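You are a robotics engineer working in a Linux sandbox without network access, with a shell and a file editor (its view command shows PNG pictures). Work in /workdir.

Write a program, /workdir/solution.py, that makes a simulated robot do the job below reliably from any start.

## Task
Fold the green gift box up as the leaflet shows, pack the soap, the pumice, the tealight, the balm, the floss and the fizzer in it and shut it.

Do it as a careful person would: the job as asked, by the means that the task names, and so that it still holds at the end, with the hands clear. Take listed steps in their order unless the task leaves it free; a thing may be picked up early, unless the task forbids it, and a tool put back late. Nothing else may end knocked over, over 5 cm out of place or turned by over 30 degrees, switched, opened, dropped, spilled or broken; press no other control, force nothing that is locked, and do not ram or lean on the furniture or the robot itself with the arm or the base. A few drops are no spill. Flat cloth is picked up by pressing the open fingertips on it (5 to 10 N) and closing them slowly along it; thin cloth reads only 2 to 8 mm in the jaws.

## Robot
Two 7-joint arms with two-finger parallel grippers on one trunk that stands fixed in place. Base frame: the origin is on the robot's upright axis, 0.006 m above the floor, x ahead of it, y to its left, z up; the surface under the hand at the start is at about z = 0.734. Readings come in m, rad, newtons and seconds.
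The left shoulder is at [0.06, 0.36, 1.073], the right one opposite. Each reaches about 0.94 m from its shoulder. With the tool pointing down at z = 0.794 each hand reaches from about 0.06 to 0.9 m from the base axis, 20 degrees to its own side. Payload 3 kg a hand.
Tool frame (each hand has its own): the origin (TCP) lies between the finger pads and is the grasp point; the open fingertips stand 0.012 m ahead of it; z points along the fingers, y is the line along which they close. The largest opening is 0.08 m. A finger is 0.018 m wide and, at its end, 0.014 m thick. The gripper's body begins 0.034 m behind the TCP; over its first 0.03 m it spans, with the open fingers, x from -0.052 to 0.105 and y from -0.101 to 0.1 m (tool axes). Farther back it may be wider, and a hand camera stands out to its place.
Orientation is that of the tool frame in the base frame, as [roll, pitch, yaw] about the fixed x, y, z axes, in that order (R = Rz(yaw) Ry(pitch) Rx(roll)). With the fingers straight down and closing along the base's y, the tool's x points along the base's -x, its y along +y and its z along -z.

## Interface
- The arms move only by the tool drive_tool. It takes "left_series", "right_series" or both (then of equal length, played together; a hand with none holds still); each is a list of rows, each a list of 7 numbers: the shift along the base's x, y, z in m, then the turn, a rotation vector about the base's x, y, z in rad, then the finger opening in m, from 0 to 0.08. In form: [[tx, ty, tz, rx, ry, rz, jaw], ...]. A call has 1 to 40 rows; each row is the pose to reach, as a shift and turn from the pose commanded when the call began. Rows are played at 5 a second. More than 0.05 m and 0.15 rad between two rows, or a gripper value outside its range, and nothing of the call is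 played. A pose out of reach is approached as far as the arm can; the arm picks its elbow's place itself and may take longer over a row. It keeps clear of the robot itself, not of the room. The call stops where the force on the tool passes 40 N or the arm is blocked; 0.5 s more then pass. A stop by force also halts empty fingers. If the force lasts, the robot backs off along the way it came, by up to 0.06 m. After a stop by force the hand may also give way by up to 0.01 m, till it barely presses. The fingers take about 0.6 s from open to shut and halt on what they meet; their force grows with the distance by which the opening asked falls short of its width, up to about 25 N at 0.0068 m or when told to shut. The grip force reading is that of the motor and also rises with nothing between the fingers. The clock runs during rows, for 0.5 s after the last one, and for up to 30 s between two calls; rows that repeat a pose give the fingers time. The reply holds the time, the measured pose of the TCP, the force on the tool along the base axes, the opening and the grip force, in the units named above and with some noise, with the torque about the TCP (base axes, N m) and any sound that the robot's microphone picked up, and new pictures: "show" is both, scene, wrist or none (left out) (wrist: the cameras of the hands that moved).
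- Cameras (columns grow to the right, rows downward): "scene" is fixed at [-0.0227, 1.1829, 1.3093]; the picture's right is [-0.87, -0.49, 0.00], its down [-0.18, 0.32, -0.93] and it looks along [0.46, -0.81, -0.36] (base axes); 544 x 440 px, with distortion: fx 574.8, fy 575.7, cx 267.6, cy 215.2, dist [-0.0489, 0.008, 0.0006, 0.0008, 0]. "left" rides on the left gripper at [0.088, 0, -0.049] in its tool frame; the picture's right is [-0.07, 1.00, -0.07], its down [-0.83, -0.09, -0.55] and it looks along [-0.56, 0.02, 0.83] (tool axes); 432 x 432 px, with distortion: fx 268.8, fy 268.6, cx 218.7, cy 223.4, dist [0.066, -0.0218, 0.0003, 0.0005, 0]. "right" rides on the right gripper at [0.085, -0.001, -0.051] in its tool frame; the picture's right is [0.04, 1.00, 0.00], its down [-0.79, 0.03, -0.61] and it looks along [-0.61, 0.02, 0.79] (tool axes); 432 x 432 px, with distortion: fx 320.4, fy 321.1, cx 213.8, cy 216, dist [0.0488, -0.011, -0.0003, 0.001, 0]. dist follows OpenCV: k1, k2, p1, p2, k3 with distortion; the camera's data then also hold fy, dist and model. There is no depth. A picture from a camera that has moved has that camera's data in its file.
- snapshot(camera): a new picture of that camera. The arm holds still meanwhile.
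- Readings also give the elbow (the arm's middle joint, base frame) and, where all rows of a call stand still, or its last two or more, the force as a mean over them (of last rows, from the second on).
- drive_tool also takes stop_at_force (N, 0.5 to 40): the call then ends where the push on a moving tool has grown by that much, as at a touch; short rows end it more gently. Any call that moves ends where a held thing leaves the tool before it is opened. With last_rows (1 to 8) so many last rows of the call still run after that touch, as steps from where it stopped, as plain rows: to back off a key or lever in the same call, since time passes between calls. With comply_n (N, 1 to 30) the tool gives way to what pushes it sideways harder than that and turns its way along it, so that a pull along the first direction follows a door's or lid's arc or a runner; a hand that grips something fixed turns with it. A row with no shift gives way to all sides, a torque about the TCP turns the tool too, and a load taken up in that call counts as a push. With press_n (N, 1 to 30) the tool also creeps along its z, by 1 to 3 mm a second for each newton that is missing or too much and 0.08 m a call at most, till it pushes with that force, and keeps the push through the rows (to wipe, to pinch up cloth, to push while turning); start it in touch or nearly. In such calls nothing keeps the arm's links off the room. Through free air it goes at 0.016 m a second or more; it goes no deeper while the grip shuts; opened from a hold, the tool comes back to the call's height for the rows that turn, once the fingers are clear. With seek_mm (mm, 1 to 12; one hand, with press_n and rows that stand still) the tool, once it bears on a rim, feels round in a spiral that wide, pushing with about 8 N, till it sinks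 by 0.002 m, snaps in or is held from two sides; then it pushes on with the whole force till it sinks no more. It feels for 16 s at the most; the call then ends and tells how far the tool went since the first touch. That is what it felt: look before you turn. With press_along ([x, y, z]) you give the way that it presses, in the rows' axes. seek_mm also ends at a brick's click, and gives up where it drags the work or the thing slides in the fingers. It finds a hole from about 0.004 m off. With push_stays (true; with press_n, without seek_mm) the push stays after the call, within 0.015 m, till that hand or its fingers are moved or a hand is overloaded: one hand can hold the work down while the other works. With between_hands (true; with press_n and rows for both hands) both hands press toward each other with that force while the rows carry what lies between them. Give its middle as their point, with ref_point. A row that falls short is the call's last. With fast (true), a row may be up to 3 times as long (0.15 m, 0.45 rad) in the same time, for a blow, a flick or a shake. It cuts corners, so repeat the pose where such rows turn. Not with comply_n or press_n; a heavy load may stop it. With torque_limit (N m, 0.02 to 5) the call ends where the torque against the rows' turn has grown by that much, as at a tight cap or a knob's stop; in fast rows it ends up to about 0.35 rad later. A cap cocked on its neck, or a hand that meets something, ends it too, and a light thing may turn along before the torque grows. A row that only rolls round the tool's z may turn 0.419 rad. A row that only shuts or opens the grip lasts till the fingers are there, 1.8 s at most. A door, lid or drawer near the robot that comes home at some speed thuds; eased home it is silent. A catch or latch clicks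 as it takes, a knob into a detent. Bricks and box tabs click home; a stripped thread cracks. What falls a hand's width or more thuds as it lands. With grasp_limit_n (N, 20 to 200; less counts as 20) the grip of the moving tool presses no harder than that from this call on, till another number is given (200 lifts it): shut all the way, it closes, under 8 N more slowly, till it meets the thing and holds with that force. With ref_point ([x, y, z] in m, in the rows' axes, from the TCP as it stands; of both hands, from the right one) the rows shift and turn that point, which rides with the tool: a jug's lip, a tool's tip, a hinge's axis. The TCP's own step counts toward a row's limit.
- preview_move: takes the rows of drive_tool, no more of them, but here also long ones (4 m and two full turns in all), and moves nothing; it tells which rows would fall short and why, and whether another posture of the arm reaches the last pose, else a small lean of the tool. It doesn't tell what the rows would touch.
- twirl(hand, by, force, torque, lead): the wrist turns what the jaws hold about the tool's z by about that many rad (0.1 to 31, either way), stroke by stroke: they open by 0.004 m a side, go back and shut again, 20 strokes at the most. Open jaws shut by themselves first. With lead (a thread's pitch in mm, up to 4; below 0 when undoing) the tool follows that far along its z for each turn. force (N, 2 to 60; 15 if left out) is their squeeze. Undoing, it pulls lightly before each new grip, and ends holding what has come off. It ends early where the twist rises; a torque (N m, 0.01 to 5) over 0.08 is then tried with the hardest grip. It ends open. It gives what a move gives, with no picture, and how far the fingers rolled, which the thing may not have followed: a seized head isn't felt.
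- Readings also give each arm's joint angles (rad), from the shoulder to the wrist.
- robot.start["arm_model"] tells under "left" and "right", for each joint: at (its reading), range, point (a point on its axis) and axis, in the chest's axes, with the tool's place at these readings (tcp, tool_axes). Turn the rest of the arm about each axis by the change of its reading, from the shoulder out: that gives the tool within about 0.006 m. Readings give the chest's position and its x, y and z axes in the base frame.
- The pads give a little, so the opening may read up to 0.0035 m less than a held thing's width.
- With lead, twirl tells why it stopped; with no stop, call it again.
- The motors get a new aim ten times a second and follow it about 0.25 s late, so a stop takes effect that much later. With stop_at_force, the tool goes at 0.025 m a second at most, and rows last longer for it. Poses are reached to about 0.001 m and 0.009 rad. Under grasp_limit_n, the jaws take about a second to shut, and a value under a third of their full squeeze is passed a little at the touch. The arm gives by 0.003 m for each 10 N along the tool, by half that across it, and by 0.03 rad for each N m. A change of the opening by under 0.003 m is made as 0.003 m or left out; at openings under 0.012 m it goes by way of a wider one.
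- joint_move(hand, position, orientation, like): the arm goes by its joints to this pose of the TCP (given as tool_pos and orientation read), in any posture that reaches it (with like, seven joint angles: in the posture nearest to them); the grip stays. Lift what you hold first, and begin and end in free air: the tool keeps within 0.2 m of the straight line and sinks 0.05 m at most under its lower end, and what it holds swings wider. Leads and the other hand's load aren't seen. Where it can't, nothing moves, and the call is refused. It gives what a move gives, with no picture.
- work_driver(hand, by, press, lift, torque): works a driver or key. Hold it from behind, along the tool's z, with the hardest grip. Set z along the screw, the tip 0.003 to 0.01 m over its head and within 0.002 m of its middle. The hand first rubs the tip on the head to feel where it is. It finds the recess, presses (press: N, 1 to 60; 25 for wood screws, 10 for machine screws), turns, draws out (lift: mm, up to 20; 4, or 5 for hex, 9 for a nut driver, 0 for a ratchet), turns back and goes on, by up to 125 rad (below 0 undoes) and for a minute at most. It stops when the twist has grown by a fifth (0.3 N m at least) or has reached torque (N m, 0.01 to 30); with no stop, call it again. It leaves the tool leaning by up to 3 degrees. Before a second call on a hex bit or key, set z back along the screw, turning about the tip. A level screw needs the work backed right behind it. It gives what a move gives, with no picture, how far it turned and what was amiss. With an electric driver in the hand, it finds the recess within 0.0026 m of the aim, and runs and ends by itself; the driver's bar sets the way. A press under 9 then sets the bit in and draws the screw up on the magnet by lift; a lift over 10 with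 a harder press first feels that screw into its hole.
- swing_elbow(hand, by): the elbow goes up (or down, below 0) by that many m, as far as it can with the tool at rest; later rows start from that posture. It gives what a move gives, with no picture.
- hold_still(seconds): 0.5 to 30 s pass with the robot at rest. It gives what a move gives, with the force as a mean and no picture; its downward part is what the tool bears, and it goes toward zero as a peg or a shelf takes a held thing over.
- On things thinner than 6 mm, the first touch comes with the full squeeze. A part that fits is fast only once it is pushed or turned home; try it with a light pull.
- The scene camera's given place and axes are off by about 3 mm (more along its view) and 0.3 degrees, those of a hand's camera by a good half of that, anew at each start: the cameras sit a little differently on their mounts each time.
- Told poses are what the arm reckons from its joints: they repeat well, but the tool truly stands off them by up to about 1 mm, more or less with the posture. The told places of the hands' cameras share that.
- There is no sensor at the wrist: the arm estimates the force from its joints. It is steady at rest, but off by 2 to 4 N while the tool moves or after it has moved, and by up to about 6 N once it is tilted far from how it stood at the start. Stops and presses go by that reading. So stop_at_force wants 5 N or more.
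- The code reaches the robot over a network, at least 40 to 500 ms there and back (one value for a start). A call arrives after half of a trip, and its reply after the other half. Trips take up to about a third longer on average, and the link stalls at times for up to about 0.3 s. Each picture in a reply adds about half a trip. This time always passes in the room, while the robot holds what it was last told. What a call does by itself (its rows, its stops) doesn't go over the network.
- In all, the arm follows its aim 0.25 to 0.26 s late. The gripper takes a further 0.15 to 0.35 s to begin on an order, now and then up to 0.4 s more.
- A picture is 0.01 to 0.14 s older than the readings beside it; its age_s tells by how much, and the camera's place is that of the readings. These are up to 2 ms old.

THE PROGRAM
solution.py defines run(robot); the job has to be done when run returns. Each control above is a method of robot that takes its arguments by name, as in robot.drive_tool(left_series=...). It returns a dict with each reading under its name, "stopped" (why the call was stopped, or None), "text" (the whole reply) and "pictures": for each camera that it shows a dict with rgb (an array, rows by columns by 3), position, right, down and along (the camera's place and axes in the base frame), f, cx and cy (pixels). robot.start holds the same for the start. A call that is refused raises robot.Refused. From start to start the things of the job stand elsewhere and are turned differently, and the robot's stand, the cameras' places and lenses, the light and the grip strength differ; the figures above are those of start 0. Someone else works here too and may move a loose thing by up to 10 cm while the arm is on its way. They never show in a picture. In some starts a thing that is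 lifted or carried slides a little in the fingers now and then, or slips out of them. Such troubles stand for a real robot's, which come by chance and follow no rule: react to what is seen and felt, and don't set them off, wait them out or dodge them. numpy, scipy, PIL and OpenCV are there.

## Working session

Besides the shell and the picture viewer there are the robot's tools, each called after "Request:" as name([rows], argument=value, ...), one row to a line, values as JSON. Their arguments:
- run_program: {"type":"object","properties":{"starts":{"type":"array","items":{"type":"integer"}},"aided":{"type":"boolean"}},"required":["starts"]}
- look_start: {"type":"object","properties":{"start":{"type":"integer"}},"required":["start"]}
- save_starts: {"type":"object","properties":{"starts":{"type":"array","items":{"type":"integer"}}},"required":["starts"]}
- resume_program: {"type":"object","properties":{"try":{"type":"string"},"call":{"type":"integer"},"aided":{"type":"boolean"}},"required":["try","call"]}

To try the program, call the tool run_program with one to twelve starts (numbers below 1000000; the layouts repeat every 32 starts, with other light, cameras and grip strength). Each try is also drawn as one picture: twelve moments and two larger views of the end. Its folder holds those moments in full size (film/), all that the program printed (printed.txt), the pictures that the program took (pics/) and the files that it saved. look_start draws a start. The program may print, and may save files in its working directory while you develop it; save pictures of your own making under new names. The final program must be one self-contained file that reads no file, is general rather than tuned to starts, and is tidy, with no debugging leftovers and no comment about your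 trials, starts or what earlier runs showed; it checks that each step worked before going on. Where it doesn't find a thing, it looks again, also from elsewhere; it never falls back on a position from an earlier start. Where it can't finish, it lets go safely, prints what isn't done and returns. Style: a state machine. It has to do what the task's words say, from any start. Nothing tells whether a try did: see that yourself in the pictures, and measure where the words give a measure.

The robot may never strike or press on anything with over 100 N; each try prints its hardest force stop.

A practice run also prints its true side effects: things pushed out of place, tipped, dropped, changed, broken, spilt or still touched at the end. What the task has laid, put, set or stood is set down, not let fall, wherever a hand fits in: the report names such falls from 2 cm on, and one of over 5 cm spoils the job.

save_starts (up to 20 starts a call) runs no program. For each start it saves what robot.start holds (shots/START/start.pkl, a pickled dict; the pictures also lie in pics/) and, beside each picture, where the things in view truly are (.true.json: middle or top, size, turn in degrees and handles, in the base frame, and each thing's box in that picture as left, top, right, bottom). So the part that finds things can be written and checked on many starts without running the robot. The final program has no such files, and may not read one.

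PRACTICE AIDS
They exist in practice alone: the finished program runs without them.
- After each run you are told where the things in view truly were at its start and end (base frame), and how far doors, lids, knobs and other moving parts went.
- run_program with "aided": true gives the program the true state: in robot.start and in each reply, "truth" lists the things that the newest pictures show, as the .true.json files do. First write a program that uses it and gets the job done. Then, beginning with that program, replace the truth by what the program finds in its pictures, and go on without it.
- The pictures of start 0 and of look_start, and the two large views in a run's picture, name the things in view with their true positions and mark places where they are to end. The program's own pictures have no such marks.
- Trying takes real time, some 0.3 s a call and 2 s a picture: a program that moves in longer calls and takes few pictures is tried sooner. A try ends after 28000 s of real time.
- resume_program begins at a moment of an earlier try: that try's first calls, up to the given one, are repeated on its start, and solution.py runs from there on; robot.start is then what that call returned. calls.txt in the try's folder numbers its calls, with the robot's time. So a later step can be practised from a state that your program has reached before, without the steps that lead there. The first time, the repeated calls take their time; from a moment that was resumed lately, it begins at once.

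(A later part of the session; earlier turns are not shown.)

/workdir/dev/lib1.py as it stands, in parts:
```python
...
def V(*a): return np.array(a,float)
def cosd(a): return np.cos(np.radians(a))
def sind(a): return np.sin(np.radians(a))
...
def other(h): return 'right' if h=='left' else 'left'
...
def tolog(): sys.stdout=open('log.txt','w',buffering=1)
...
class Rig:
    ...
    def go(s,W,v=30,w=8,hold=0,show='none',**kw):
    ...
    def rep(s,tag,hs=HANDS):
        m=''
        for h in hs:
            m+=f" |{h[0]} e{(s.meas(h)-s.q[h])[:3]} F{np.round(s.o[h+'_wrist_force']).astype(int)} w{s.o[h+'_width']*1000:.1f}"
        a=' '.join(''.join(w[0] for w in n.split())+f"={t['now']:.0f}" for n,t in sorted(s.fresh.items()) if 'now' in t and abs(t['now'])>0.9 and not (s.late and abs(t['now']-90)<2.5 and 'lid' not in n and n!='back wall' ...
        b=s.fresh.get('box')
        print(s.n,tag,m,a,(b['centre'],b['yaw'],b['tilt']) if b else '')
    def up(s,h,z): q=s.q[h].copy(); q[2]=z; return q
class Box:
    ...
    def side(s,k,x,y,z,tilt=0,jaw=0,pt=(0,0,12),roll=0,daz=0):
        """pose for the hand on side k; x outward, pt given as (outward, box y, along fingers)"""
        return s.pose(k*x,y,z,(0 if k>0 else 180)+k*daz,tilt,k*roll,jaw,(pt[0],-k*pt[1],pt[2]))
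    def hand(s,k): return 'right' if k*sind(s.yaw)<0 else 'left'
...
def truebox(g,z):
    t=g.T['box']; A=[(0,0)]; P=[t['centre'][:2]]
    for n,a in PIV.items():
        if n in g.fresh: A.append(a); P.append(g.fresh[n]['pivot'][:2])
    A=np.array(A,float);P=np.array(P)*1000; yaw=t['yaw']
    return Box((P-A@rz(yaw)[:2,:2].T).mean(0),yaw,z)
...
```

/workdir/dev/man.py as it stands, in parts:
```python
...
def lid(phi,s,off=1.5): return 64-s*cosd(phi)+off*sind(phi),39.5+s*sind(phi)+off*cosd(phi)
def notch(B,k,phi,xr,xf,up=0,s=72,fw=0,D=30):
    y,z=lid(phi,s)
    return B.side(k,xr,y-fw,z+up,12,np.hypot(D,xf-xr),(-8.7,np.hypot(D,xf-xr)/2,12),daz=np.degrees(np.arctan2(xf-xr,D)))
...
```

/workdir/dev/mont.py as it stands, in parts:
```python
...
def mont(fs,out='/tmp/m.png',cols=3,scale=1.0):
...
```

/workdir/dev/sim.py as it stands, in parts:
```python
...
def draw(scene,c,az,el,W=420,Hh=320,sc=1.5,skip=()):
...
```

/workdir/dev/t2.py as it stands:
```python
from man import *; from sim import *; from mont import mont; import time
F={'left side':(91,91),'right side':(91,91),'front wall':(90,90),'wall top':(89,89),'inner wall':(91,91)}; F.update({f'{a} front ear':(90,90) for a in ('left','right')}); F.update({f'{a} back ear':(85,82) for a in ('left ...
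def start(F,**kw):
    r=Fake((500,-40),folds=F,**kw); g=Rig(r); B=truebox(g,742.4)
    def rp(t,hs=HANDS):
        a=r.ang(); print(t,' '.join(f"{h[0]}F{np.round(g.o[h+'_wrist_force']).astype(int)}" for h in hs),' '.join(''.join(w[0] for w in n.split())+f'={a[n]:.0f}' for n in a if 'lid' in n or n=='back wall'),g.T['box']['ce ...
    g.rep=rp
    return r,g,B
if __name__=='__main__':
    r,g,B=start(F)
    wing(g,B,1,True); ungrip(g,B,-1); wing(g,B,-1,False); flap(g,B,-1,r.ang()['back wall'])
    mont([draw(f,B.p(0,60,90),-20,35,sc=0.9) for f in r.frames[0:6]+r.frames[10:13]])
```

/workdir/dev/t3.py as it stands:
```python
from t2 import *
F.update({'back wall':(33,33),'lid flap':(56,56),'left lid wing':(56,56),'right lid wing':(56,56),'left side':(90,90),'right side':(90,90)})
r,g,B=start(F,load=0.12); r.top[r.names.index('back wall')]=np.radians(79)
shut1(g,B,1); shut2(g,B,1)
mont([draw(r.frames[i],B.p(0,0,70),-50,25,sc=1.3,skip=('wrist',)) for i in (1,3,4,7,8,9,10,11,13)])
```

```bash
cd /workdir && ls runs/040_start2 runs/040_start2/film | head -40; cat dev/geo.py | head -60; cat dev/mont.py; cat dev/l; cat dev/lay.py; ls /tmp/l0*; pgrep -af lay.py
```

```text
runs/040_start2:
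calls.txt
film
film.png
log.txt
pics
printed.txt
solution.py

runs/040_start2/film:
00_223s.png
01_237s.png
02_270s.png
03_286s.png
04_305s.png
05_322s.png
06_350s.png
07_369s.png
08_371s.png
09_389s.png
10_426s.png
11_426s.png
import numpy as np, itertools
def hull(levels):
    return np.array([[x,y,z] for z,x0,x1,y0,y1 in levels for x in (x0,x1) for y in (y0,y1)],float)
def cyl(r,z0,z1,cx=0,cy=0): return np.array([[cx+r*np.cos(a),cy+r*np.sin(a),z] for a in np.arange(12)*np.pi/6 for z in (z0,z1)])
def hand_parts(jaw,cam=(85,-1,-51),along=(-0.61,0,0.79)):
    j=jaw/2; P={}
    for n,s in (('f+',1),('f-',-1)):
        P[n]=hull([(12,-8.7,8.7,s*j,s*(j+13.5)),(-24,-10.5,10.5,s*j,s*(j+26)),(-34,-10.5,10.5,s*j,s*(j+26))])
    P['body']=hull([(-34,-17,17,-92,92),(-44,-21,21,-101,101),(-85,-31,31,-101,101),(-108,-31,31,-101,101)])
    P['black']=hull([(-45,-52,-30,-22,22),(-85,-52,-30,-22,22)])
    a=np.array(along);a=a/np.linalg.norm(a);u=np.array([0,1.,0]);v=np.cross(a,u)
    P['cam']=np.array([np.array(cam)+a*k+u*i+v*m for k in (-1,-25) for i in (-13,13) for m in (-13,13)])
    P['wrist']=cyl(46,-100,-290)
    return P
import sys,cv2,numpy as np
def mont(fs,out='/tmp/m.png',cols=3,scale=1.0):
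    ims=[]
    for f in fs:
        im=cv2.imread(f) if isinstance(f,str) else f
        im=cv2.resize(im,None,fx=scale,fy=scale,interpolation=cv2.INTER_AREA if scale<1 else cv2.INTER_CUBIC)
        if isinstance(f,str): cv2.putText(im,f.split('/')[-1][:-4],(3,12),0,0.42,(0,255,255),1)
        ims.append(im)
    h=max(i.shape[0] for i in ims); w=max(i.shape[1] for i in ims)
    rows=(len(ims)+cols-1)//cols
    M=np.zeros((rows*h,cols*w,3),np.uint8)
    for k,i in enumerate(ims): M[k//cols*h:k//cols*h+i.shape[0],k%cols*w:k%cols*w+i.shape[1]]=i
    cv2.imwrite(out,M)
if __name__=='__main__':
    mont(sys.argv[3:],cols=int(sys.argv[1]),scale=float(sys.argv[2]))
#!/bin/bash
cd /workdir/runs; for d in $(ls -d */ | tail -${1:-1}); do echo "== $d"; cut -c1-${2:-220} $d/log.txt; done
import numpy as np, sys, time, pickle
from scipy.optimize import minimize
TH=np.arange(72)*2*np.pi/72; U=np.c_[np.cos(TH),np.sin(TH)]
IT={'soap':(28.5,19,5),'pumice':(29.5,19.7,-1),'floss':(24.6,21.2,6),'tealight':(20,20,20),'balm':(22.6,22.6,22.6),'fizzer':(22,22,22)}
def sup(c,a,A,B,r):
    u,v=np.cos(TH-a),np.sin(TH-a)
    return U@c+(np.hypot(A*u,B*v) if r<0 else (A-r)*np.abs(u)+(B-r)*np.abs(v)+r)
def dist(p,q): return np.max(-(p+np.roll(q,36)))
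EARS=[sup(np.array([k*70,75.]),0,24,15.5,0) for k in (-1,1)]
def cons(x,order,long,drop):
    S=[];F=[];out=[]
    for i,n in enumerate(order):
        c,a=x[3*i:3*i+2],x[3*i+2]; A,B,r=IT[n]; s=sup(c,a,A,B,r)
        ga,w=(a,A) if n in long else (a+np.pi/2,B); d=np.array([np.cos(ga),np.sin(ga)])
        out+=[85-s[0],85-s[36],52.3-s[54],59.5-s[18]]
        for k in (-1,1):
            lo=sup(c+k*d*(w+8),ga,8,9,2); hi=sup(c+k*d*(w+11),ga,11,10,2)
            out+=[89-hi[0],89-hi[36],55.5-hi[54],74-lo[18]]+[dist(hi,e) for e in EARS]
            if i<6-drop: out+=[dist(lo,t) for t in S]
        out+=[dist(s,t) for t in S]; S.append(s)
    return np.array(out)-x[-1]
if __name__=='__main__':
    drop=int(sys.argv[1]); rng=np.random.default_rng(); t=time.time(); res=[]
    while time.time()-t<float(sys.argv[2]):
        if res and rng.random()<0.6:
            _,order,long,x=res[rng.integers(min(len(res),8))]; order=list(order); x=x.copy(); i,j=rng.choice(6,2,replace=False)
            m=rng.integers(3)
            if m<2: order[i],order[j]=order[j],order[i]
            if m==1: x[3*i:3*i+3],x[3*j:3*j+3]=x[3*j:3*j+3].copy(),x[3*i:3*i+3].copy()
            x[3*i+2]+=rng.integers(4)*np.pi/4
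        else:
            order=list(rng.permutation(list(IT))); long=[n for n in ('soap','floss') if rng.random()<0.4]
            P=rng.permutation([(-58,4),(58,4),(-28,-28),(28,-28),(-28,35),(28,35)] if rng.random()<.5 else [(-50,-25),(0,-25),(50,-25),(-50,30),(0,30),(50,30)])
            x=np.r_[np.c_[P,rng.integers(4,size=6)*np.pi/4+.02].ravel(),-10]
        sc=np.r_[np.tile([1,1,.04],6),1]
        r=minimize(lambda y:-y[-1]*10,x/sc,jac=lambda y:-10*np.eye(19)[-1],constraints=dict(type='ineq',fun=lambda y:cons(y*sc,order,long,drop)),method='SLSQP',options=dict(maxiter=30))
        x=r.x*sc; x[-1]=0; x[-1]=cons(x,order,long,drop).min(); res.append((x[-1],[str(o) for o in order],long,x)); res.sort(key=lambda r:-r[0])
    print('drop',drop,len(res))
    for r in res[:3]: print(round(r[0],1),r[2],[(n,*np.round(r[3][3*i:3*i+2]).astype(int).tolist(),int(np.degrees(r[3][3*i+2]+(0 if n in r[2] else np.pi/2))%180)) for i,n in enumerate(r[1])])
/tmp/l0
/tmp/l0b
```

View /workdir/runs/040_start2/film.png

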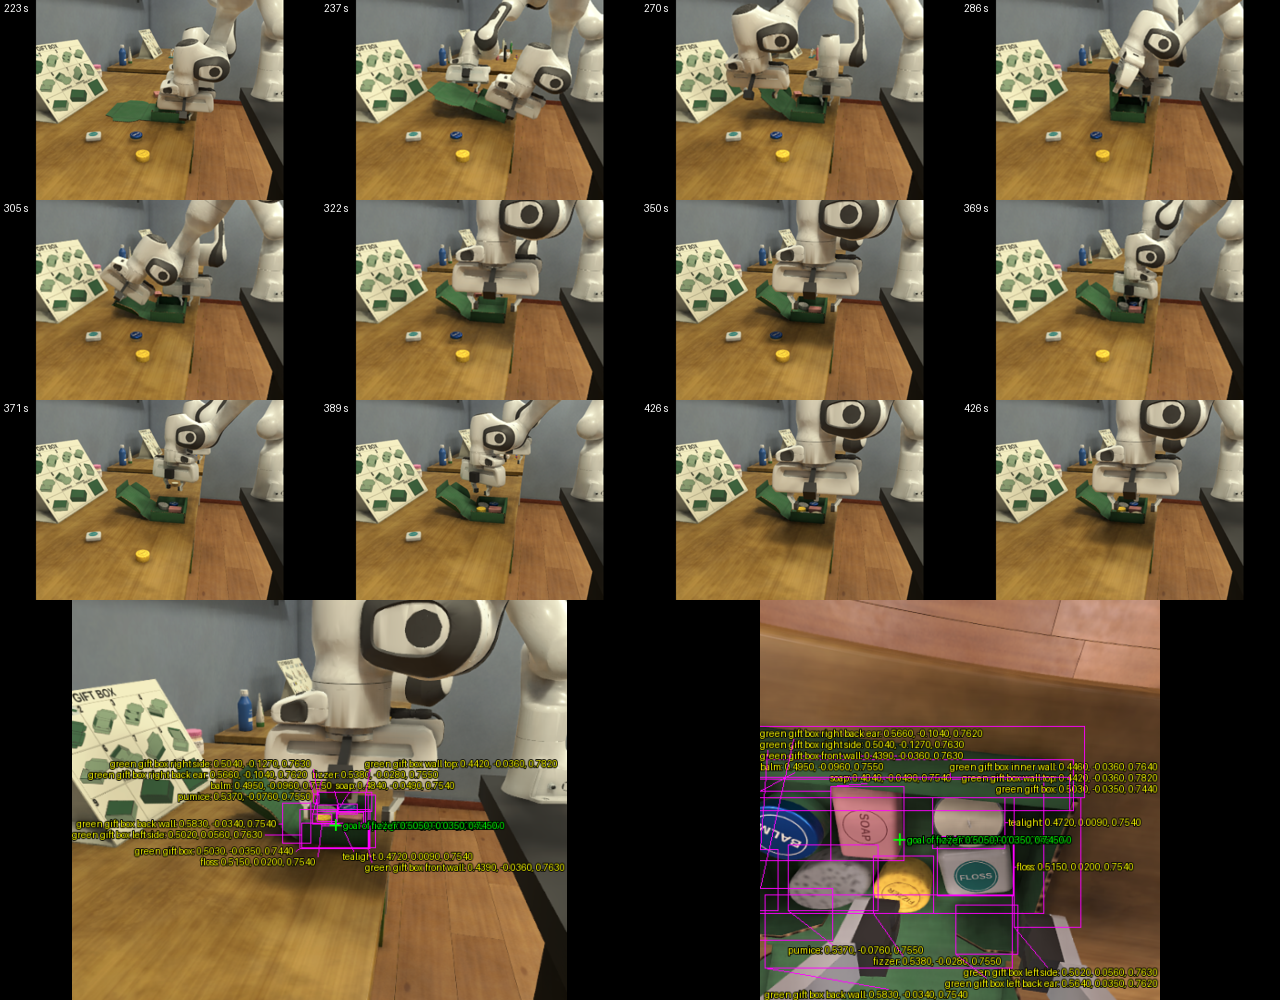

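```bash
cd /workdir/dev && cat /tmp/l0b; python - <<'E'
s=open('man.py').read()
s=s[:s.index('def notch(')]
s+='''def notch(B,k,phi,xr,xf,up=0,s=72,fw=0,D=26,t=18):
    y,z=lid(phi,s)
    return B.side(k,xr,y-fw,z+up,t,np.hypot(D,xf-xr),(-8.7,np.hypot(D,xf-xr)/2,12),daz=np.degrees(np.arctan2(xf-xr,D)))
def shut1(g,B,k,b=33,P=53):
    h=B.hand(k); o=other(h)
    def S(z): return B.side(-k,45,-61,z,40,0,(8.7,0,12),daz=-80)
    def H(b,dy=0,dz=0): return B.side(k,62,66+156.3*cosd(b)+dy,156.3*sind(b)-10+dz,12,80,(-8.7,40,12))
    def L(phi,s,x=62,daz=0,j=80): return B.side(k,x,*lid(phi,s),18,j,(-8.7,j/2,12),daz=daz)
    g.go({o:[S(110),S(52)],h:[H(b,22,70),H(b,22)]}); g.go({o:S(35)},v=2.5)
    g.go({h:[H(a) for a in (b,45,60,75)]+[H(90,0,-8)]},v=10,show='both',hold=3); g.rep('up')
    g.go({h:[L(75,95),L(64,86,70,10),L(P+2,76,78,25)]},v=8,show='both'); g.rep('over')
    N=notch(B,k,P,80,102); 
    g.go({h:[L(P,72,80,40,j) for j in np.linspace(80,N[6],11)]+[N]},show='both'); g.rep('notch1')
    g.go({o:[S(70),S(100)+np.r_[B.R@V(-k*60,-25,0),0,0,0,0],notch(B,-k,P,125,147,35),notch(B,-k,P,80,102,20)]},v=20,show='both'); g.rep('free')
    g.go({o:notch(B,-k,P,80,102)},v=6)
    def N2(*a,**kw): return {B.hand(k):notch(B,k,*a,**kw) for k in (-1,1)}
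    g.go(N2(P,75,86),v=3,w=3,show='both',hold=1); g.rep('squeeze')
    for phi,D in ((40,32),(30,38),(20,42)):
        g.go(N2(phi,75,86,D=D,s=72-(D-26)*1.2,fw=2),v=3,show='both'); g.rep(f'phi{phi}')
def shut2(g,B,k):
    h=B.hand(k); o=other(h)
    def N(k,xr,xf,up=0): return notch(B,k,20,xr,xf,up,52.8,2,42)
    def R(phi,j,up=0,roll=10,dy=0): return B.side(k,35,*(lid(phi,65)+V(dy,up)),5,j,(0,j/2,12),roll=roll)
    g.go({B.hand(j):N(j,78,94) for j in (-1,1)},v=3)
    g.go({h:[N(k,78,94,45),R(20,80,45),R(20,80,8)]},v=15); g.go({h:R(18,80)},v=2.5,show='both'); g.rep('rear')
    g.go({h:[R(18,j) for j in np.linspace(76,52,7)]},show='both',hold=2); g.rep('push')
    g.go({h:R(12,52,dy=-2,roll=7)},v=1.5,show='both',hold=2); g.rep('in')
    g.go({h:R(7,56,dy=-1,roll=4)},v=1.5,show='both',hold=2); g.rep('in')
    g.go({h:R(0,70,-3,0),o:N(-k,78,94,50)},v=3,show='both',hold=2); g.rep('in')
    g.go({h:R(0,70,50,0)},v=10,hold=10,show='both'); g.rep('rel')
'''
open('man.py','w').write(s)
E
sed -i 's/for i in (1,3,4,7,8,9,10,11,13)/for i in (1,3,4,7,8,9,10,11,13)/' t3.py; time python t3.py
```

```text
up lF[ 0  0 14] rF[1 0 1] bw=80 l=13 lf=57 llw=56 rlw=56 [0.5, -0.04, 0.7443] -90.0 0 
      wt|l:f+=7 wt|l:f-=13 lf|r:f-=2 l|r:f-=2
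over lF[ 0  0 14] rF[1 1 2] bw=90 l=34 lf=57 llw=56 rlw=56 [0.5, -0.04, 0.7439] -90.0 0 
      lbe|bw=2 rbe|bw=3 wt|l:f+=4 wt|l:f-=12 l|r:f-=3
notch1 lF[ 0  0 14] rF[ 1 -1  2] bw=90 l=36 lf=57 llw=56 rlw=56 [0.4999, -0.04, 0.7439] -90.1 0 
      lbe|bw=1 rbe|bw=2 wt|l:f+=3 wt|l:f-=12 l|r:f-=4
free lF[0 0 0] rF[1 0 2] bw=90 l=34 lf=57 llw=56 rlw=56 [0.4984, -0.0397, 0.744] -91.2 0 
      lbe|bw=1 rbe|bw=2 wt|l:f-=10 l|r:f-=3
squeeze lF[0 3 1] rF[ 0 -3  1] bw=90 l=34 lf=57 llw=93 rlw=92 [0.4956, -0.0398, 0.744] -90.6 0 
      lbe|bw=1 rbe|bw=2 l|r:f-=2 llw|l:f-=3 l|l:f+=3 rlw|r:f+=4
phi40 lF[1 3 1] rF[ 0 -3  1] bw=90 l=47 lf=57 llw=93 rlw=91 [0.4925, -0.0397, 0.744] -90.5 0 
      lbe|bw=1 rbe|bw=2 llw|l:f-=4 rlw|r:f+=3 l|l:f+=3
phi30 lF[0 3 5] rF[ 0 -3  3] bw=90 l=56 lf=57 llw=93 rlw=91 [0.4909, -0.0397, 0.744] -90.5 0 
      lbe|bw=1 rbe|bw=2 llw|l:f-=4 rlw|r:f+=4 l|l:f+=6 l|r:f-=4
phi20 lF[0 4 5] rF[ 0 -4  4] bw=90 l=67 lf=56 llw=93 rlw=90 [0.4906, -0.0398, 0.744] -90.5 0 
      lbe|bw=2 rbe|bw=3 l|l:f+=8 l|r:f-=6 llw|l:f-=5 rlw|r:f+=5
rear lF[0 0 1] rF[0 0 3] bw=90 l=68 lf=60 llw=84 rlw=84 [0.4907, -0.0399, 0.744] -90.3 0 
      l|l:f+=7 l|r:f-=5 llw|l:f-=4 rlw|r:f+=4 rs|rlw=2 ls|llw=2 lf|r:f+=2
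push lF[1 0 3] rF[-2  0  5] bw=89 l=68 lf=123 llw=84 rlw=84 [0.4906, -0.0399, 0.744] -90.4 0 
      ls|llw=2 lbe|bw=1 rs|rlw=2 rbe|bw=2 l|l:f+=7 l|r:f-=18 lf|r:f+=12
in lF[0 0 0] rF[0 0 9] bw=87 l=75 lf=115 llw=84 rlw=84 [0.4905, -0.0401, 0.744] -90.3 0 
      ls|llw=3 lbe|bw=1 rs|rlw=3 rbe|bw=2 l|l:f+=4 l|r:f-=24 lf|r:f+=17
in lF[0 0 0] rF[-2  0  9] bw=86 l=83 lf=106 llw=85 rlw=85 [0.4906, -0.0402, 0.744] -90.3 0 
      ls|llw=2 rs|rlw=2 l|r:f-=18 lf|r:f+=11
in lF[0 0 0] rF[2 0 9] bw=90 l=90 lf=89 llw=86 rlw=86 [0.4916, -0.0402, 0.744] -90.3 0 
      ls|llw=2 lbe|llw=3 rs|rlw=2 rbe|bw=1 rbe|rlw=3 l|r:f-=13 lf|r:f+=7 iw|lf=4 wt|r:f+=4
rel lF[0 0 0] rF[0 0 0] bw=87 l=91 lf=86 llw=85 rlw=85 [0.4916, -0.0402, 0.744] -90.3 0 
      ls|llw=2 rs|rlw=2 wt|r:f+=3 iw|lf=3 l|r:f-=4 lbe|llw=2 rbe|rlw=2
real	0m9.584s
user	0m9.406s
sys	0m0.064s
```

View /tmp/m.png

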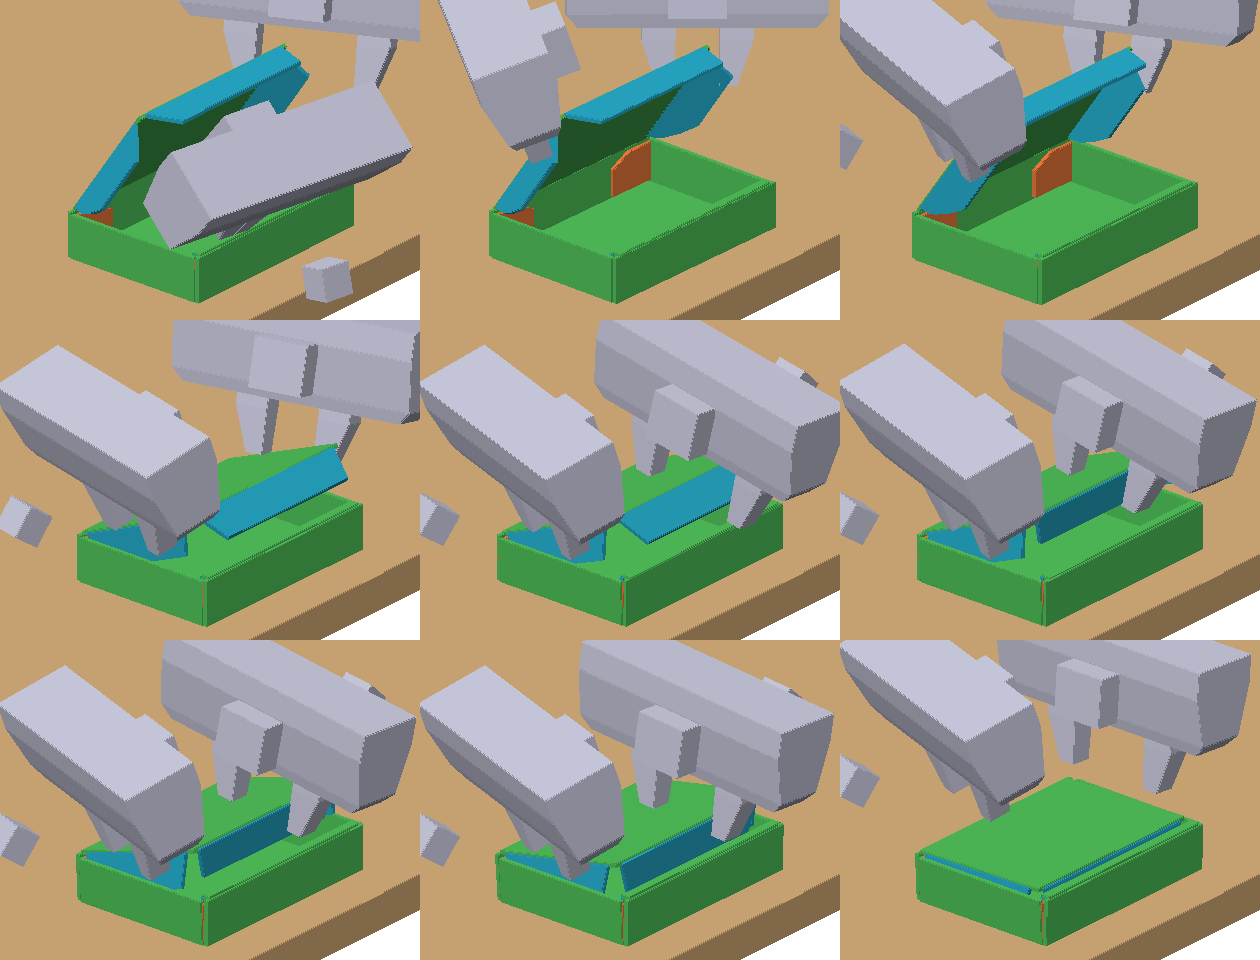

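```bash
cd /workdir && cat > solution.py <<'E'
import sys; sys.path.insert(0,'/workdir/dev')
from man import *
def run(robot):
    tolog()
    g=Rig(robot); g.late=True; B=truebox(g,742.4); print(B.c,B.yaw)
    g.go({h:[g.up(h,900),B.side(k,170,0,170,0,40)] for h,k in (('left',-1),('right',1))},grasp_limit_n=200)
    shut1(g,B,1); B=truebox(g,742.4); shut2(g,B,1)
    g.go({h:[g.up(h,900),B.side(k,100,0,200,0,80)] for h,k in (('left',-1),('right',1))},show='both',hold=20); g.rep('end')
E
```

```text
(no output)
```

Request:
resume_program(try="040_start2", call=178, aided=true)

```text
start 2: the program crashed; ended at 470 s after 15 calls; force stops 0; side effects: gift lid is still touched; picture: runs/041_start2/film.png
truly, at the start (base frame, m): green gift box middle [0.565, -0.05, 0.744], turned -91.0 degrees; soap middle [0.594, -0.245, 0.751], turned -68.0 degrees; green gift box inside top [0.567, -0.05, 0.745], turned -91.0 degrees; pumice middle [0.498, -0.224, 0.752], turned -56.0 degrees; tealight middle [0.531, -0.448, 0.751], turned 33.0 degrees; balm middle [0.578, 0.2, 0.752], turned -120.0 degrees; floss middle [0.712, 0.224, 0.751], turned -158.0 degrees; fizzer middle [0.531, 0.302, 0.752], turned -125.0 degrees; green gift box right front ear middle [0.479, -0.159, 0.744], turned to 0.0 degrees (shut 90.0, open 0.0); green gift box right side middle [0.563, -0.161, 0.744], turned to 0.0 degrees (shut 90.0, open 0.0); green gift box front wall middle [0.482, -0.049, 0.744], turned to -0.0 degrees (shut 90.0, open 0.0); green gift box wall top middle [0.459, -0.048, 0.744], turned to -0.0 degrees (shut 90.0, open 0.0); green gift box inner wall middle [0.437, -0.048, 0.744], turned to 0.0 degrees (shut 90.0, open 0.0); green gift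 box right back ear middle [0.645, -0.162, 0.744], turned to 0.0 degrees (shut 90.0, open 0.0); green gift box left front ear middle [0.482, 0.062, 0.744], turned to 0.0 degrees (shut 90.0, open 0.0); green gift box left side middle [0.567, 0.061, 0.744], turned to 0.0 degrees (shut 90.0, open 0.0)
truly, at the end (base frame, m): green gift box middle [0.498, -0.017, 0.744], turned -156.0 degrees; soap middle [0.476, -0.005, 0.754], turned -64.0 degrees; green gift box inside top [0.499, -0.018, 0.745], turned -156.0 degrees; pumice middle [0.475, -0.068, 0.755], turned -121.0 degrees; tealight middle [0.524, 0.032, 0.754], turned -37.0 degrees; balm middle [0.436, -0.036, 0.755], turned 175.0 degrees; floss middle [0.59, 0.1, 0.763], turned 153.0 degrees; fizzer middle [0.521, -0.049, 0.755], turned 167.0 degrees; green gift box left front ear middle [0.535, 0.067, 0.763], turned to 89.5 degrees (shut 90.0, open 0.0); green gift box right lid wing middle [0.425, -0.084, 0.804], turned to 56.0 degrees (shut 90.0, open 0.0); green gift box lid flap middle [0.49, 0.001, 0.846], turned to 47.5 degrees (shut 90.0, open 0.0); green gift box left side middle [0.582, 0.021, 0.763], turned to 89.8 degrees (shut 90.0, open 0.0); green gift box wall top middle [0.473, 0.039, 0.782], turned to 86.5 degrees (shut 90.0, open 0.0); green gift box lid middle [0.515, -0.054, 0.811], turned to 87.7 degrees (shut 90.0, open 0.0); green gift box left lid wing middle [0.599, -0.007, 0.805], turned to 50.0 degrees (shut 90.0, open 0.0); green gift box inner wall middle [0.475, 0.036, 0.763], turned to 92.4 degrees (shut 90.0, open 0.0)
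truly, parts that move: green gift box right front ear turns from 90 (shut) to 0 (open) degrees: 0 at the start, 0 to 89.5 on the way, 89.5 at the end; green gift box right side turns from 90 (shut) to 0 (open) degrees: 0 at the start, 0 to 92 on the way, 92 at the end; green gift box front wall turns from 90 (shut) to 0 (open) degrees: -0 at the start, -0 to 89.2 on the way, 89.2 at the end; green gift box wall top turns from 90 (shut) to 0 (open) degrees: -0 at the start, -0 to 86.5 on the way, 86.5 at the end; green gift box inner wall turns from 90 (shut) to 0 (open) degrees: 0 at the start, 0 to 92.6 on the way, 92.4 at the end; green gift box right back ear turns from 90 (shut) to 0 (open) degrees: 0 at the start, 0 to 90.1 on the way, 87.9 at the end; green gift box left front ear turns from 90 (shut) to 0 (open) degrees: 0 at the start, 0 to 89.5 on the way, 89.5 at the end; green gift box left side turns from 90 (shut) to 0 (open) degrees: 0 at the start, 0 to 91.3 on the way, 89.8 at the end
Traceback (most recent call last):
  File "solution.py", line 7, in run
    shut1(g,B,1); B=truebox(g,742.4); shut2(g,B,1)
                                      ~~~~~^^^^^^^
  File "/workdir/dev/man.py", line 143, in shut2
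    g.go({h:[N(k,78,94,45),R(20,80,45),R(20,80,8)]},v=15); g.go({h:R(18,80)},v=2.5,show='both'); g.rep('rear')
    ~~~~^^^^^^^^^^^^^^^^^^^^^^^^^^^^^^^^^^^^^^^^^^^^^^^^^
  File "/workdir/dev/lib1.py", line 57, in go
    if 'out of reach' in o['text']: s.r.snapshot(camera='scene'); raise Stop('reach')
                                                                  ^^^^^^^^^^^^^^^^^^^
lib1.Stop: reach
```

```bash
/workdir/dev/l
```

```text
== 041_start2/
[503.  -34.8 742.4] -89.0
4 up  |l e[0.1 0.3 3.9] F[ 0 -1  9] w0.0 |r e[ 0.1 -0.6 -0.2] F[ 0 -1  0] w79.9 iw=93 l=6 lf=56 rlw=56 wt=86 ([0.503, -0.035, 0.744], -90.0, 0)
5 over  |l e[0.  0.3 3.9] F[ 0 -1  9] w0.0 |r e[-0.2 -0.2 -0.2] F[2 2 1] w79.9 iw=93 llw=56 lf=56 rlw=56 wt=86 ([0.503, -0.035, 0.744], -90.0, 0)
6 notch1  |l e[-0.2  0.2  3.9] F[-1 -1  9] w0.0 |r e[ 0.1 -0.3 -0. ] F[ 3 -2  1] w34.4 iw=92 l=31 rlw=62 wt=86 ([0.5, -0.037, 0.744], -92.0, 0)
7 free  |l e[0.4 0.5 0.7] F[-1  3  0] w33.7 |r e[-0.1 -0.5 -0.2] F[ 2 -3  0] w34.6 bw=69 llw=74 l=27 rlw=59 ([0.48, -0.026, 0.744], -109.0, 0)
9 squeeze  |l e[0.7 0.5 0.7] F[0 4 2] w27.9 |r e[-0.5 -0.8 -0.3] F[-1 -4  0] w28.7 lbe=86 llw=56 l=58 rbe=86 rlw=85 wt=86 ([0.479, -0.015, 0.744], -113.0, 0)
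10 phi40  |l e[1.  0.7 1.8] F[0 5 5] w33.9 |r e[-0.5 -0.1 -0.1] F[-1 -2  3] w34.0 lbe=86 llw=56 l=80 rbe=86 rlw=76 wt=86 ([0.481, -0.015, 0.744], -116.0, 0)
11 phi30  |l e[ 0.5 -0.   1.4] F[-2  3  5] w39.9 |r e[-0.3  0.  -0.5] F[-1 -3  0] w40.0 llw=56 l=99 rbe=86 rlw=70 wt=86 ([0.481, -0.014, 0.744], -116.0, 0)
12 phi20  |l e[0.3 0.3 0.7] F[-3  2  2] w43.8 |r e[-0.5 -0.1  0.4] F[-1 -1  2] w43.1 rbe=86 rlw=60 wt=86 ([0.495, -0.018, 0.744], -124.0, 0)
   TEXT 14 ['right hand out of reach, approached as far as the arm can: row 7 (row 7: the arm would meet the other arm; short by 0.012 m and 0.087 rad)']
```

```bash
cd /workdir && ls runs/041_start2/pics/*.png | head -30; python dev/mont.py 3 0.8 $(ls runs/041_start2/pics/*.png | sed -n '4,15p')
```

```text
runs/041_start2/pics/225_right.png
runs/041_start2/pics/225_scene.png
runs/041_start2/pics/229_right.png
runs/041_start2/pics/229_scene.png
runs/041_start2/pics/230_right.png
runs/041_start2/pics/230_scene.png
runs/041_start2/pics/231_right.png
runs/041_start2/pics/231_scene.png
runs/041_start2/pics/232_left.png
runs/041_start2/pics/232_scene.png
runs/041_start2/pics/234_left.png
runs/041_start2/pics/234_right.png
runs/041_start2/pics/234_scene.png
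runs/041_start2/pics/235_left.png
runs/041_start2/pics/235_right.png
runs/041_start2/pics/235_scene.png
runs/041_start2/pics/236_left.png
runs/041_start2/pics/236_right.png
runs/041_start2/pics/236_scene.png
runs/041_start2/pics/237_left.png
runs/041_start2/pics/237_right.png
runs/041_start2/pics/237_scene.png
runs/041_start2/pics/240_scene.png
```

View /tmp/m.png

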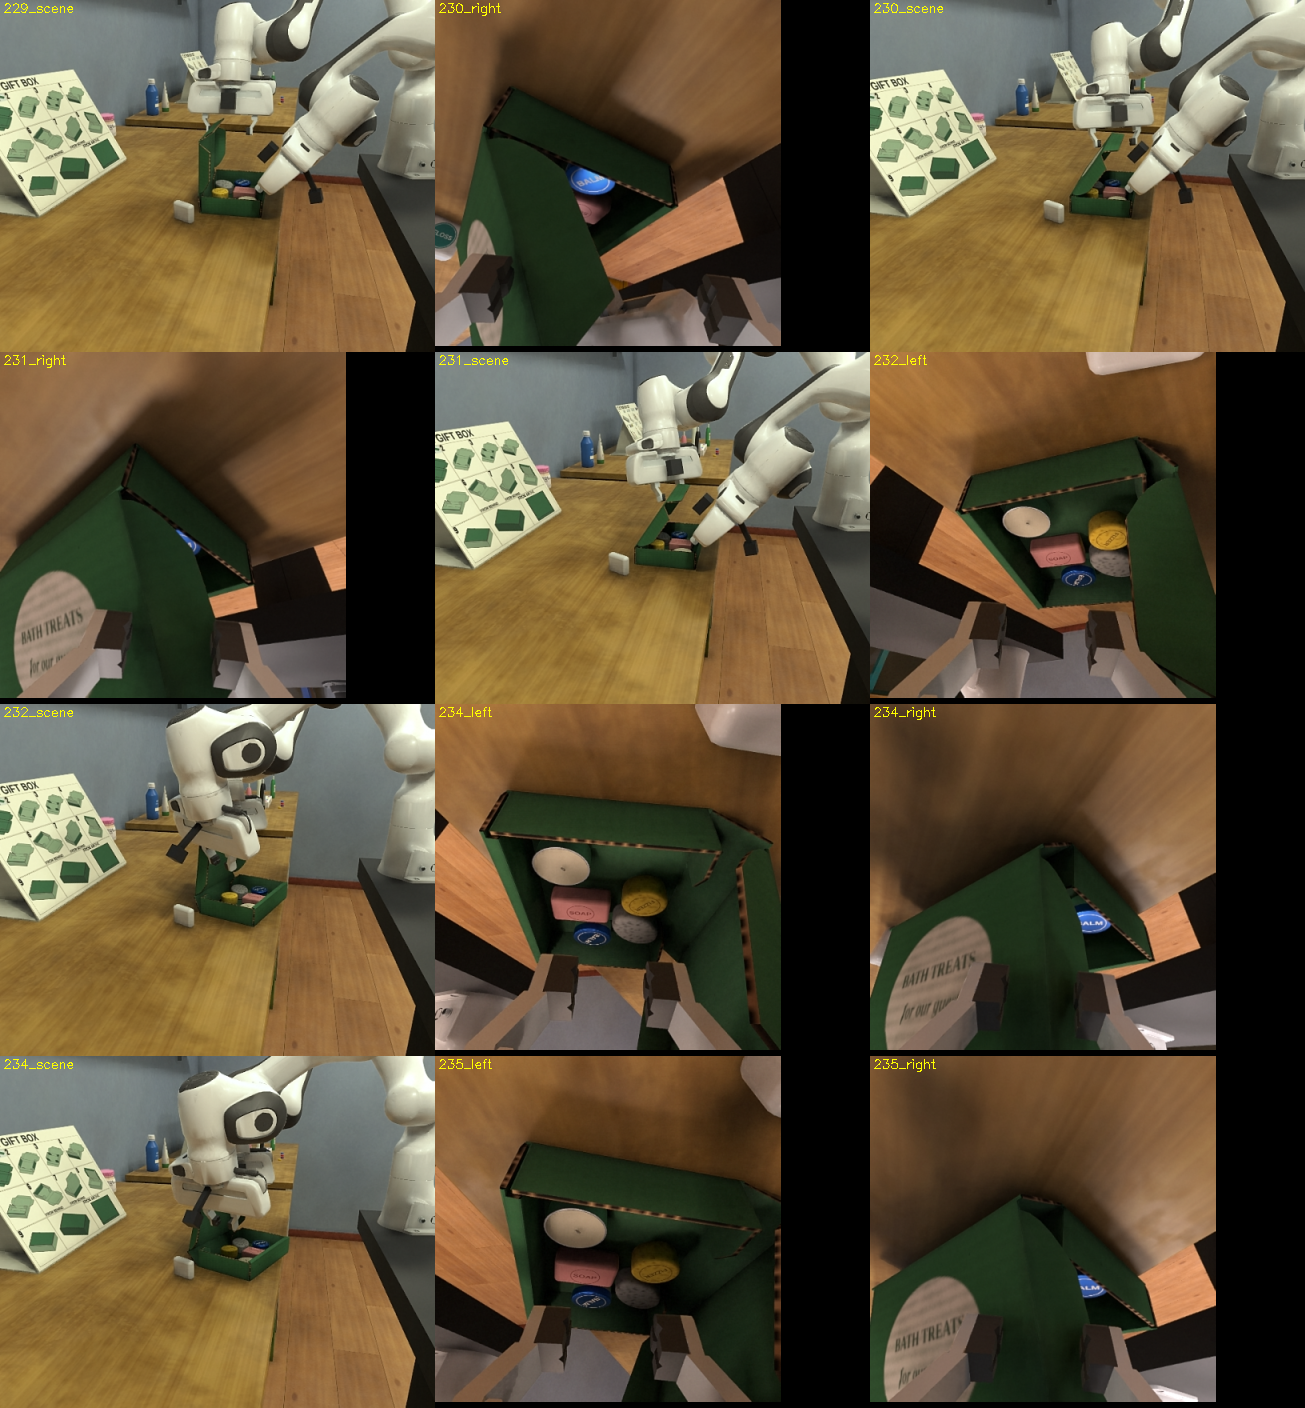

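```bash
cd /workdir && tail -5 runs/040_start2/calls.txt | cut -c1-200; cat /tmp/l0b; cd dev; cat > t3.py <<'E'
from t2 import *
import sys
kw=dict(load=0.12); kw.update(eval('dict(%s)'%(sys.argv[1] if len(sys.argv)>1 else '')))
F.update({'back wall':(33,33),'lid flap':(56,56),'left lid wing':(56,56),'right lid wing':(56,56),'left side':(90,90),'right side':(92,92)})
r,g,B=start(F,**kw); r.top[r.names.index('back wall')]=np.radians(79)
shut1(g,B,1); shut2(g,B,1)
mont([draw(r.frames[i],B.p(0,0,70),-50,25,sc=1.3,skip=('wrist',)) for i in (1,3,4,7,8,9,10,11,13)])
E
python t3.py mu=0.3 | head -12;  python t3.py mu=0.4 | head -12
```

```text
174 417.1 s hold_still
175 421.1 s drive_tool
176 422.9 s drive_tool
177 424.7 s drive_tool
178 426.3 s drive_tool
drop 0 3163
3.2 ['floss'] [('pumice', 9, 26, 3), ('floss', -10, -28, 179), ('balm', -37, 34, 48), ('fizzer', -60, -8, 111), ('soap', 49, -17, 43), ('tealight', 50, 36, 133)]
3.2 ['floss'] [('pumice', 9, 26, 3), ('floss', -10, -28, 179), ('balm', -37, 34, 48), ('fizzer', -60, -8, 111), ('soap', 49, -17, 43), ('tealight', 50, 36, 133)]
3.2 ['floss'] [('pumice', 9, 26, 3), ('floss', -10, -28, 179), ('balm', -37, 34, 48), ('fizzer', -60, -8, 111), ('soap', 49, -17, 43), ('tealight', 50, 36, 133)]
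up lF[ 0  1 14] rF[1 0 0] bw=79 l=12 lf=57 llw=56 rlw=56 [0.4999, -0.0399, 0.7454] -90.1 1 
      wt|l:f+=6 wt|l:f-=12 lf|r:f-=1 l|r:f-=2
over lF[ 1  1 14] rF[2 0 2] bw=90 l=33 lf=57 llw=56 rlw=56 [0.4991, -0.0403, 0.7439] -90.6 0 
      lbe|bw=2 rbe|bw=2 wt|l:f+=5 wt|l:f-=14 l|r:f-=3
notch1 lF[ 1  0 14] rF[ 2 -1  1] bw=90 l=35 lf=56 llw=56 rlw=56 [0.4989, -0.0404, 0.7439] -90.8 0 
      lbe|bw=1 rbe|bw=2 wt|l:f+=2 wt|l:f-=13 l|r:f-=3
free lF[0 0 0] rF[ 0 -1  1] bw=63 l=22 lf=69 llw=57 rlw=58 [0.4557, -0.0206, 0.7441] -112.2 0 
      lbe|bw=1 rbe|bw=1 wt|l:f-=10 l|r:f-=2 rlw|r:f+=1 lf|r:black=3 llw|l:f+=2
squeeze lF[0 0 0] rF[0 0 1] bw=54 l=26 lf=64 llw=52 rlw=59 [0.4427, -0.0053, 0.7441] -122.0 0 
      lf|r:black=2 lf|l:body=8 l|r:body=2 l|l:body=9 rlw|r:f+=4
phi40 lF[1 0 4] rF[1 0 3] bw=37 l=48 lf=73 llw=59 rlw=59 [0.4388, -0.0008, 0.744] -125.7 0 
      lf|r:black=7 llw|l:body=8 rlw|r:f+=2
up lF[ 0  1 14] rF[1 0 1] bw=80 l=13 lf=57 llw=56 rlw=56 [0.5, -0.0399, 0.7449] -90.0 1 
      wt|l:f+=5 wt|l:f-=12 lf|r:f-=1 l|r:f-=2
over lF[ 1  1 14] rF[1 0 2] bw=90 l=34 lf=57 llw=56 rlw=56 [0.4999, -0.0399, 0.7439] -90.1 0 
      lbe|bw=2 rbe|bw=2 wt|l:f+=4 wt|l:f-=13 l|r:f-=3
notch1 lF[ 1  0 14] rF[ 2 -1  1] bw=90 l=36 lf=57 llw=56 rlw=56 [0.4999, -0.0399, 0.7439] -90.1 0 
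      lbe|bw=2 rbe|bw=2 wt|l:f+=3 wt|l:f-=12 l|r:f-=4
free lF[0 1 0] rF[ 1 -1  2] bw=64 l=25 lf=67 llw=63 rlw=57 [0.4647, -0.0255, 0.744] -112.2 0 
      lbe|bw=1 rbe|bw=2 wt|l:f-=10 l|r:f-=3 lf|r:black=3 llw|l:f+=4 l|r:body=3
squeeze lF[2 2 5] rF[-2 -4  1] bw=42 l=47 lf=60 llw=60 rlw=80 [0.4603, -0.0093, 0.744] -117.3 0 
      l|r:body=2 lf|r:black=2 llw|l:f+=1 lf|l:body=8 l|l:body=6 rlw|r:f+=6
phi40 lF[1 1 7] rF[0 0 0] bw=22 l=79 lf=60 llw=59 rlw=62 [0.4578, -0.0049, 0.7473] -120.2 3 
      l|l:body=8 lf|l:body=3 rlw|r:f+=5
```

```bash
cd /workdir && cat runs/040_start2/log.txt | cut -c1-200 | tail -8; cat runs/041_start2/calls.txt | tail -20 | head -8; python dev/mont.py 3 0.8 runs/041_start2/pics/225_*.png $(ls runs/041_start2/film/*.png | head -4)
```

```text
26 down  |l e[ 0.4 -0.6  0.1] F[ 2 -2  0] w37.2 bw=33 iw=92 lbe=86 rbe=86 wt=86 ([0.503, -0.037, 0.744], -89.0, 0)
28 placed  |l e[-0.2  0.2  0.9] F[-1  0  0] w42.3 bw=33 iw=92 lbe=86 rbe=86 wt=86 ([0.503, -0.037, 0.744], -89.0, 0)
floss [-1.5, -0.1, -0.7] [1.4, -1.1, -1.9] 19.2
33 down  |l e[-0.7 -0.   0.5] F[0 0 3] w40.5 bw=33 iw=92 lbe=86 llw=56 rbe=86 wt=86 ([0.503, -0.037, 0.744], -89.0, 0)
35 placed  |l e[-0.2 -0.1  0.1] F[-1 -3 -1] w45.4 bw=33 iw=92 lbe=86 llw=56 rbe=86 wt=86 ([0.503, -0.037, 0.744], -89.0, 0)
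tealight [-0.3, 0.0, 0.0] [0.4, -1.6, -0.4] 18.2
40 down  |r e[-0.2  0.5  0.6] F[-1 -2  1] w39.3 bw=33 iw=92 lbe=86 llw=56 rbe=86 wt=86 ([0.503, -0.037, 0.744], -89.0, 0)
42 placed  |r e[-0.5  0.6  0.4] F[-1 -2  0] w44.2 bw=33 iw=93 lbe=86 rbe=86 wt=86 ([0.503, -0.035, 0.744], -89.0, 0)
174 416.0 s hold_still
175 420.0 s drive_tool
176 421.8 s drive_tool
177 423.6 s drive_tool
178 425.2 s drive_tool
179 429.3 s drive_tool
180 433.3 s drive_tool
181 435.3 s drive_tool
```

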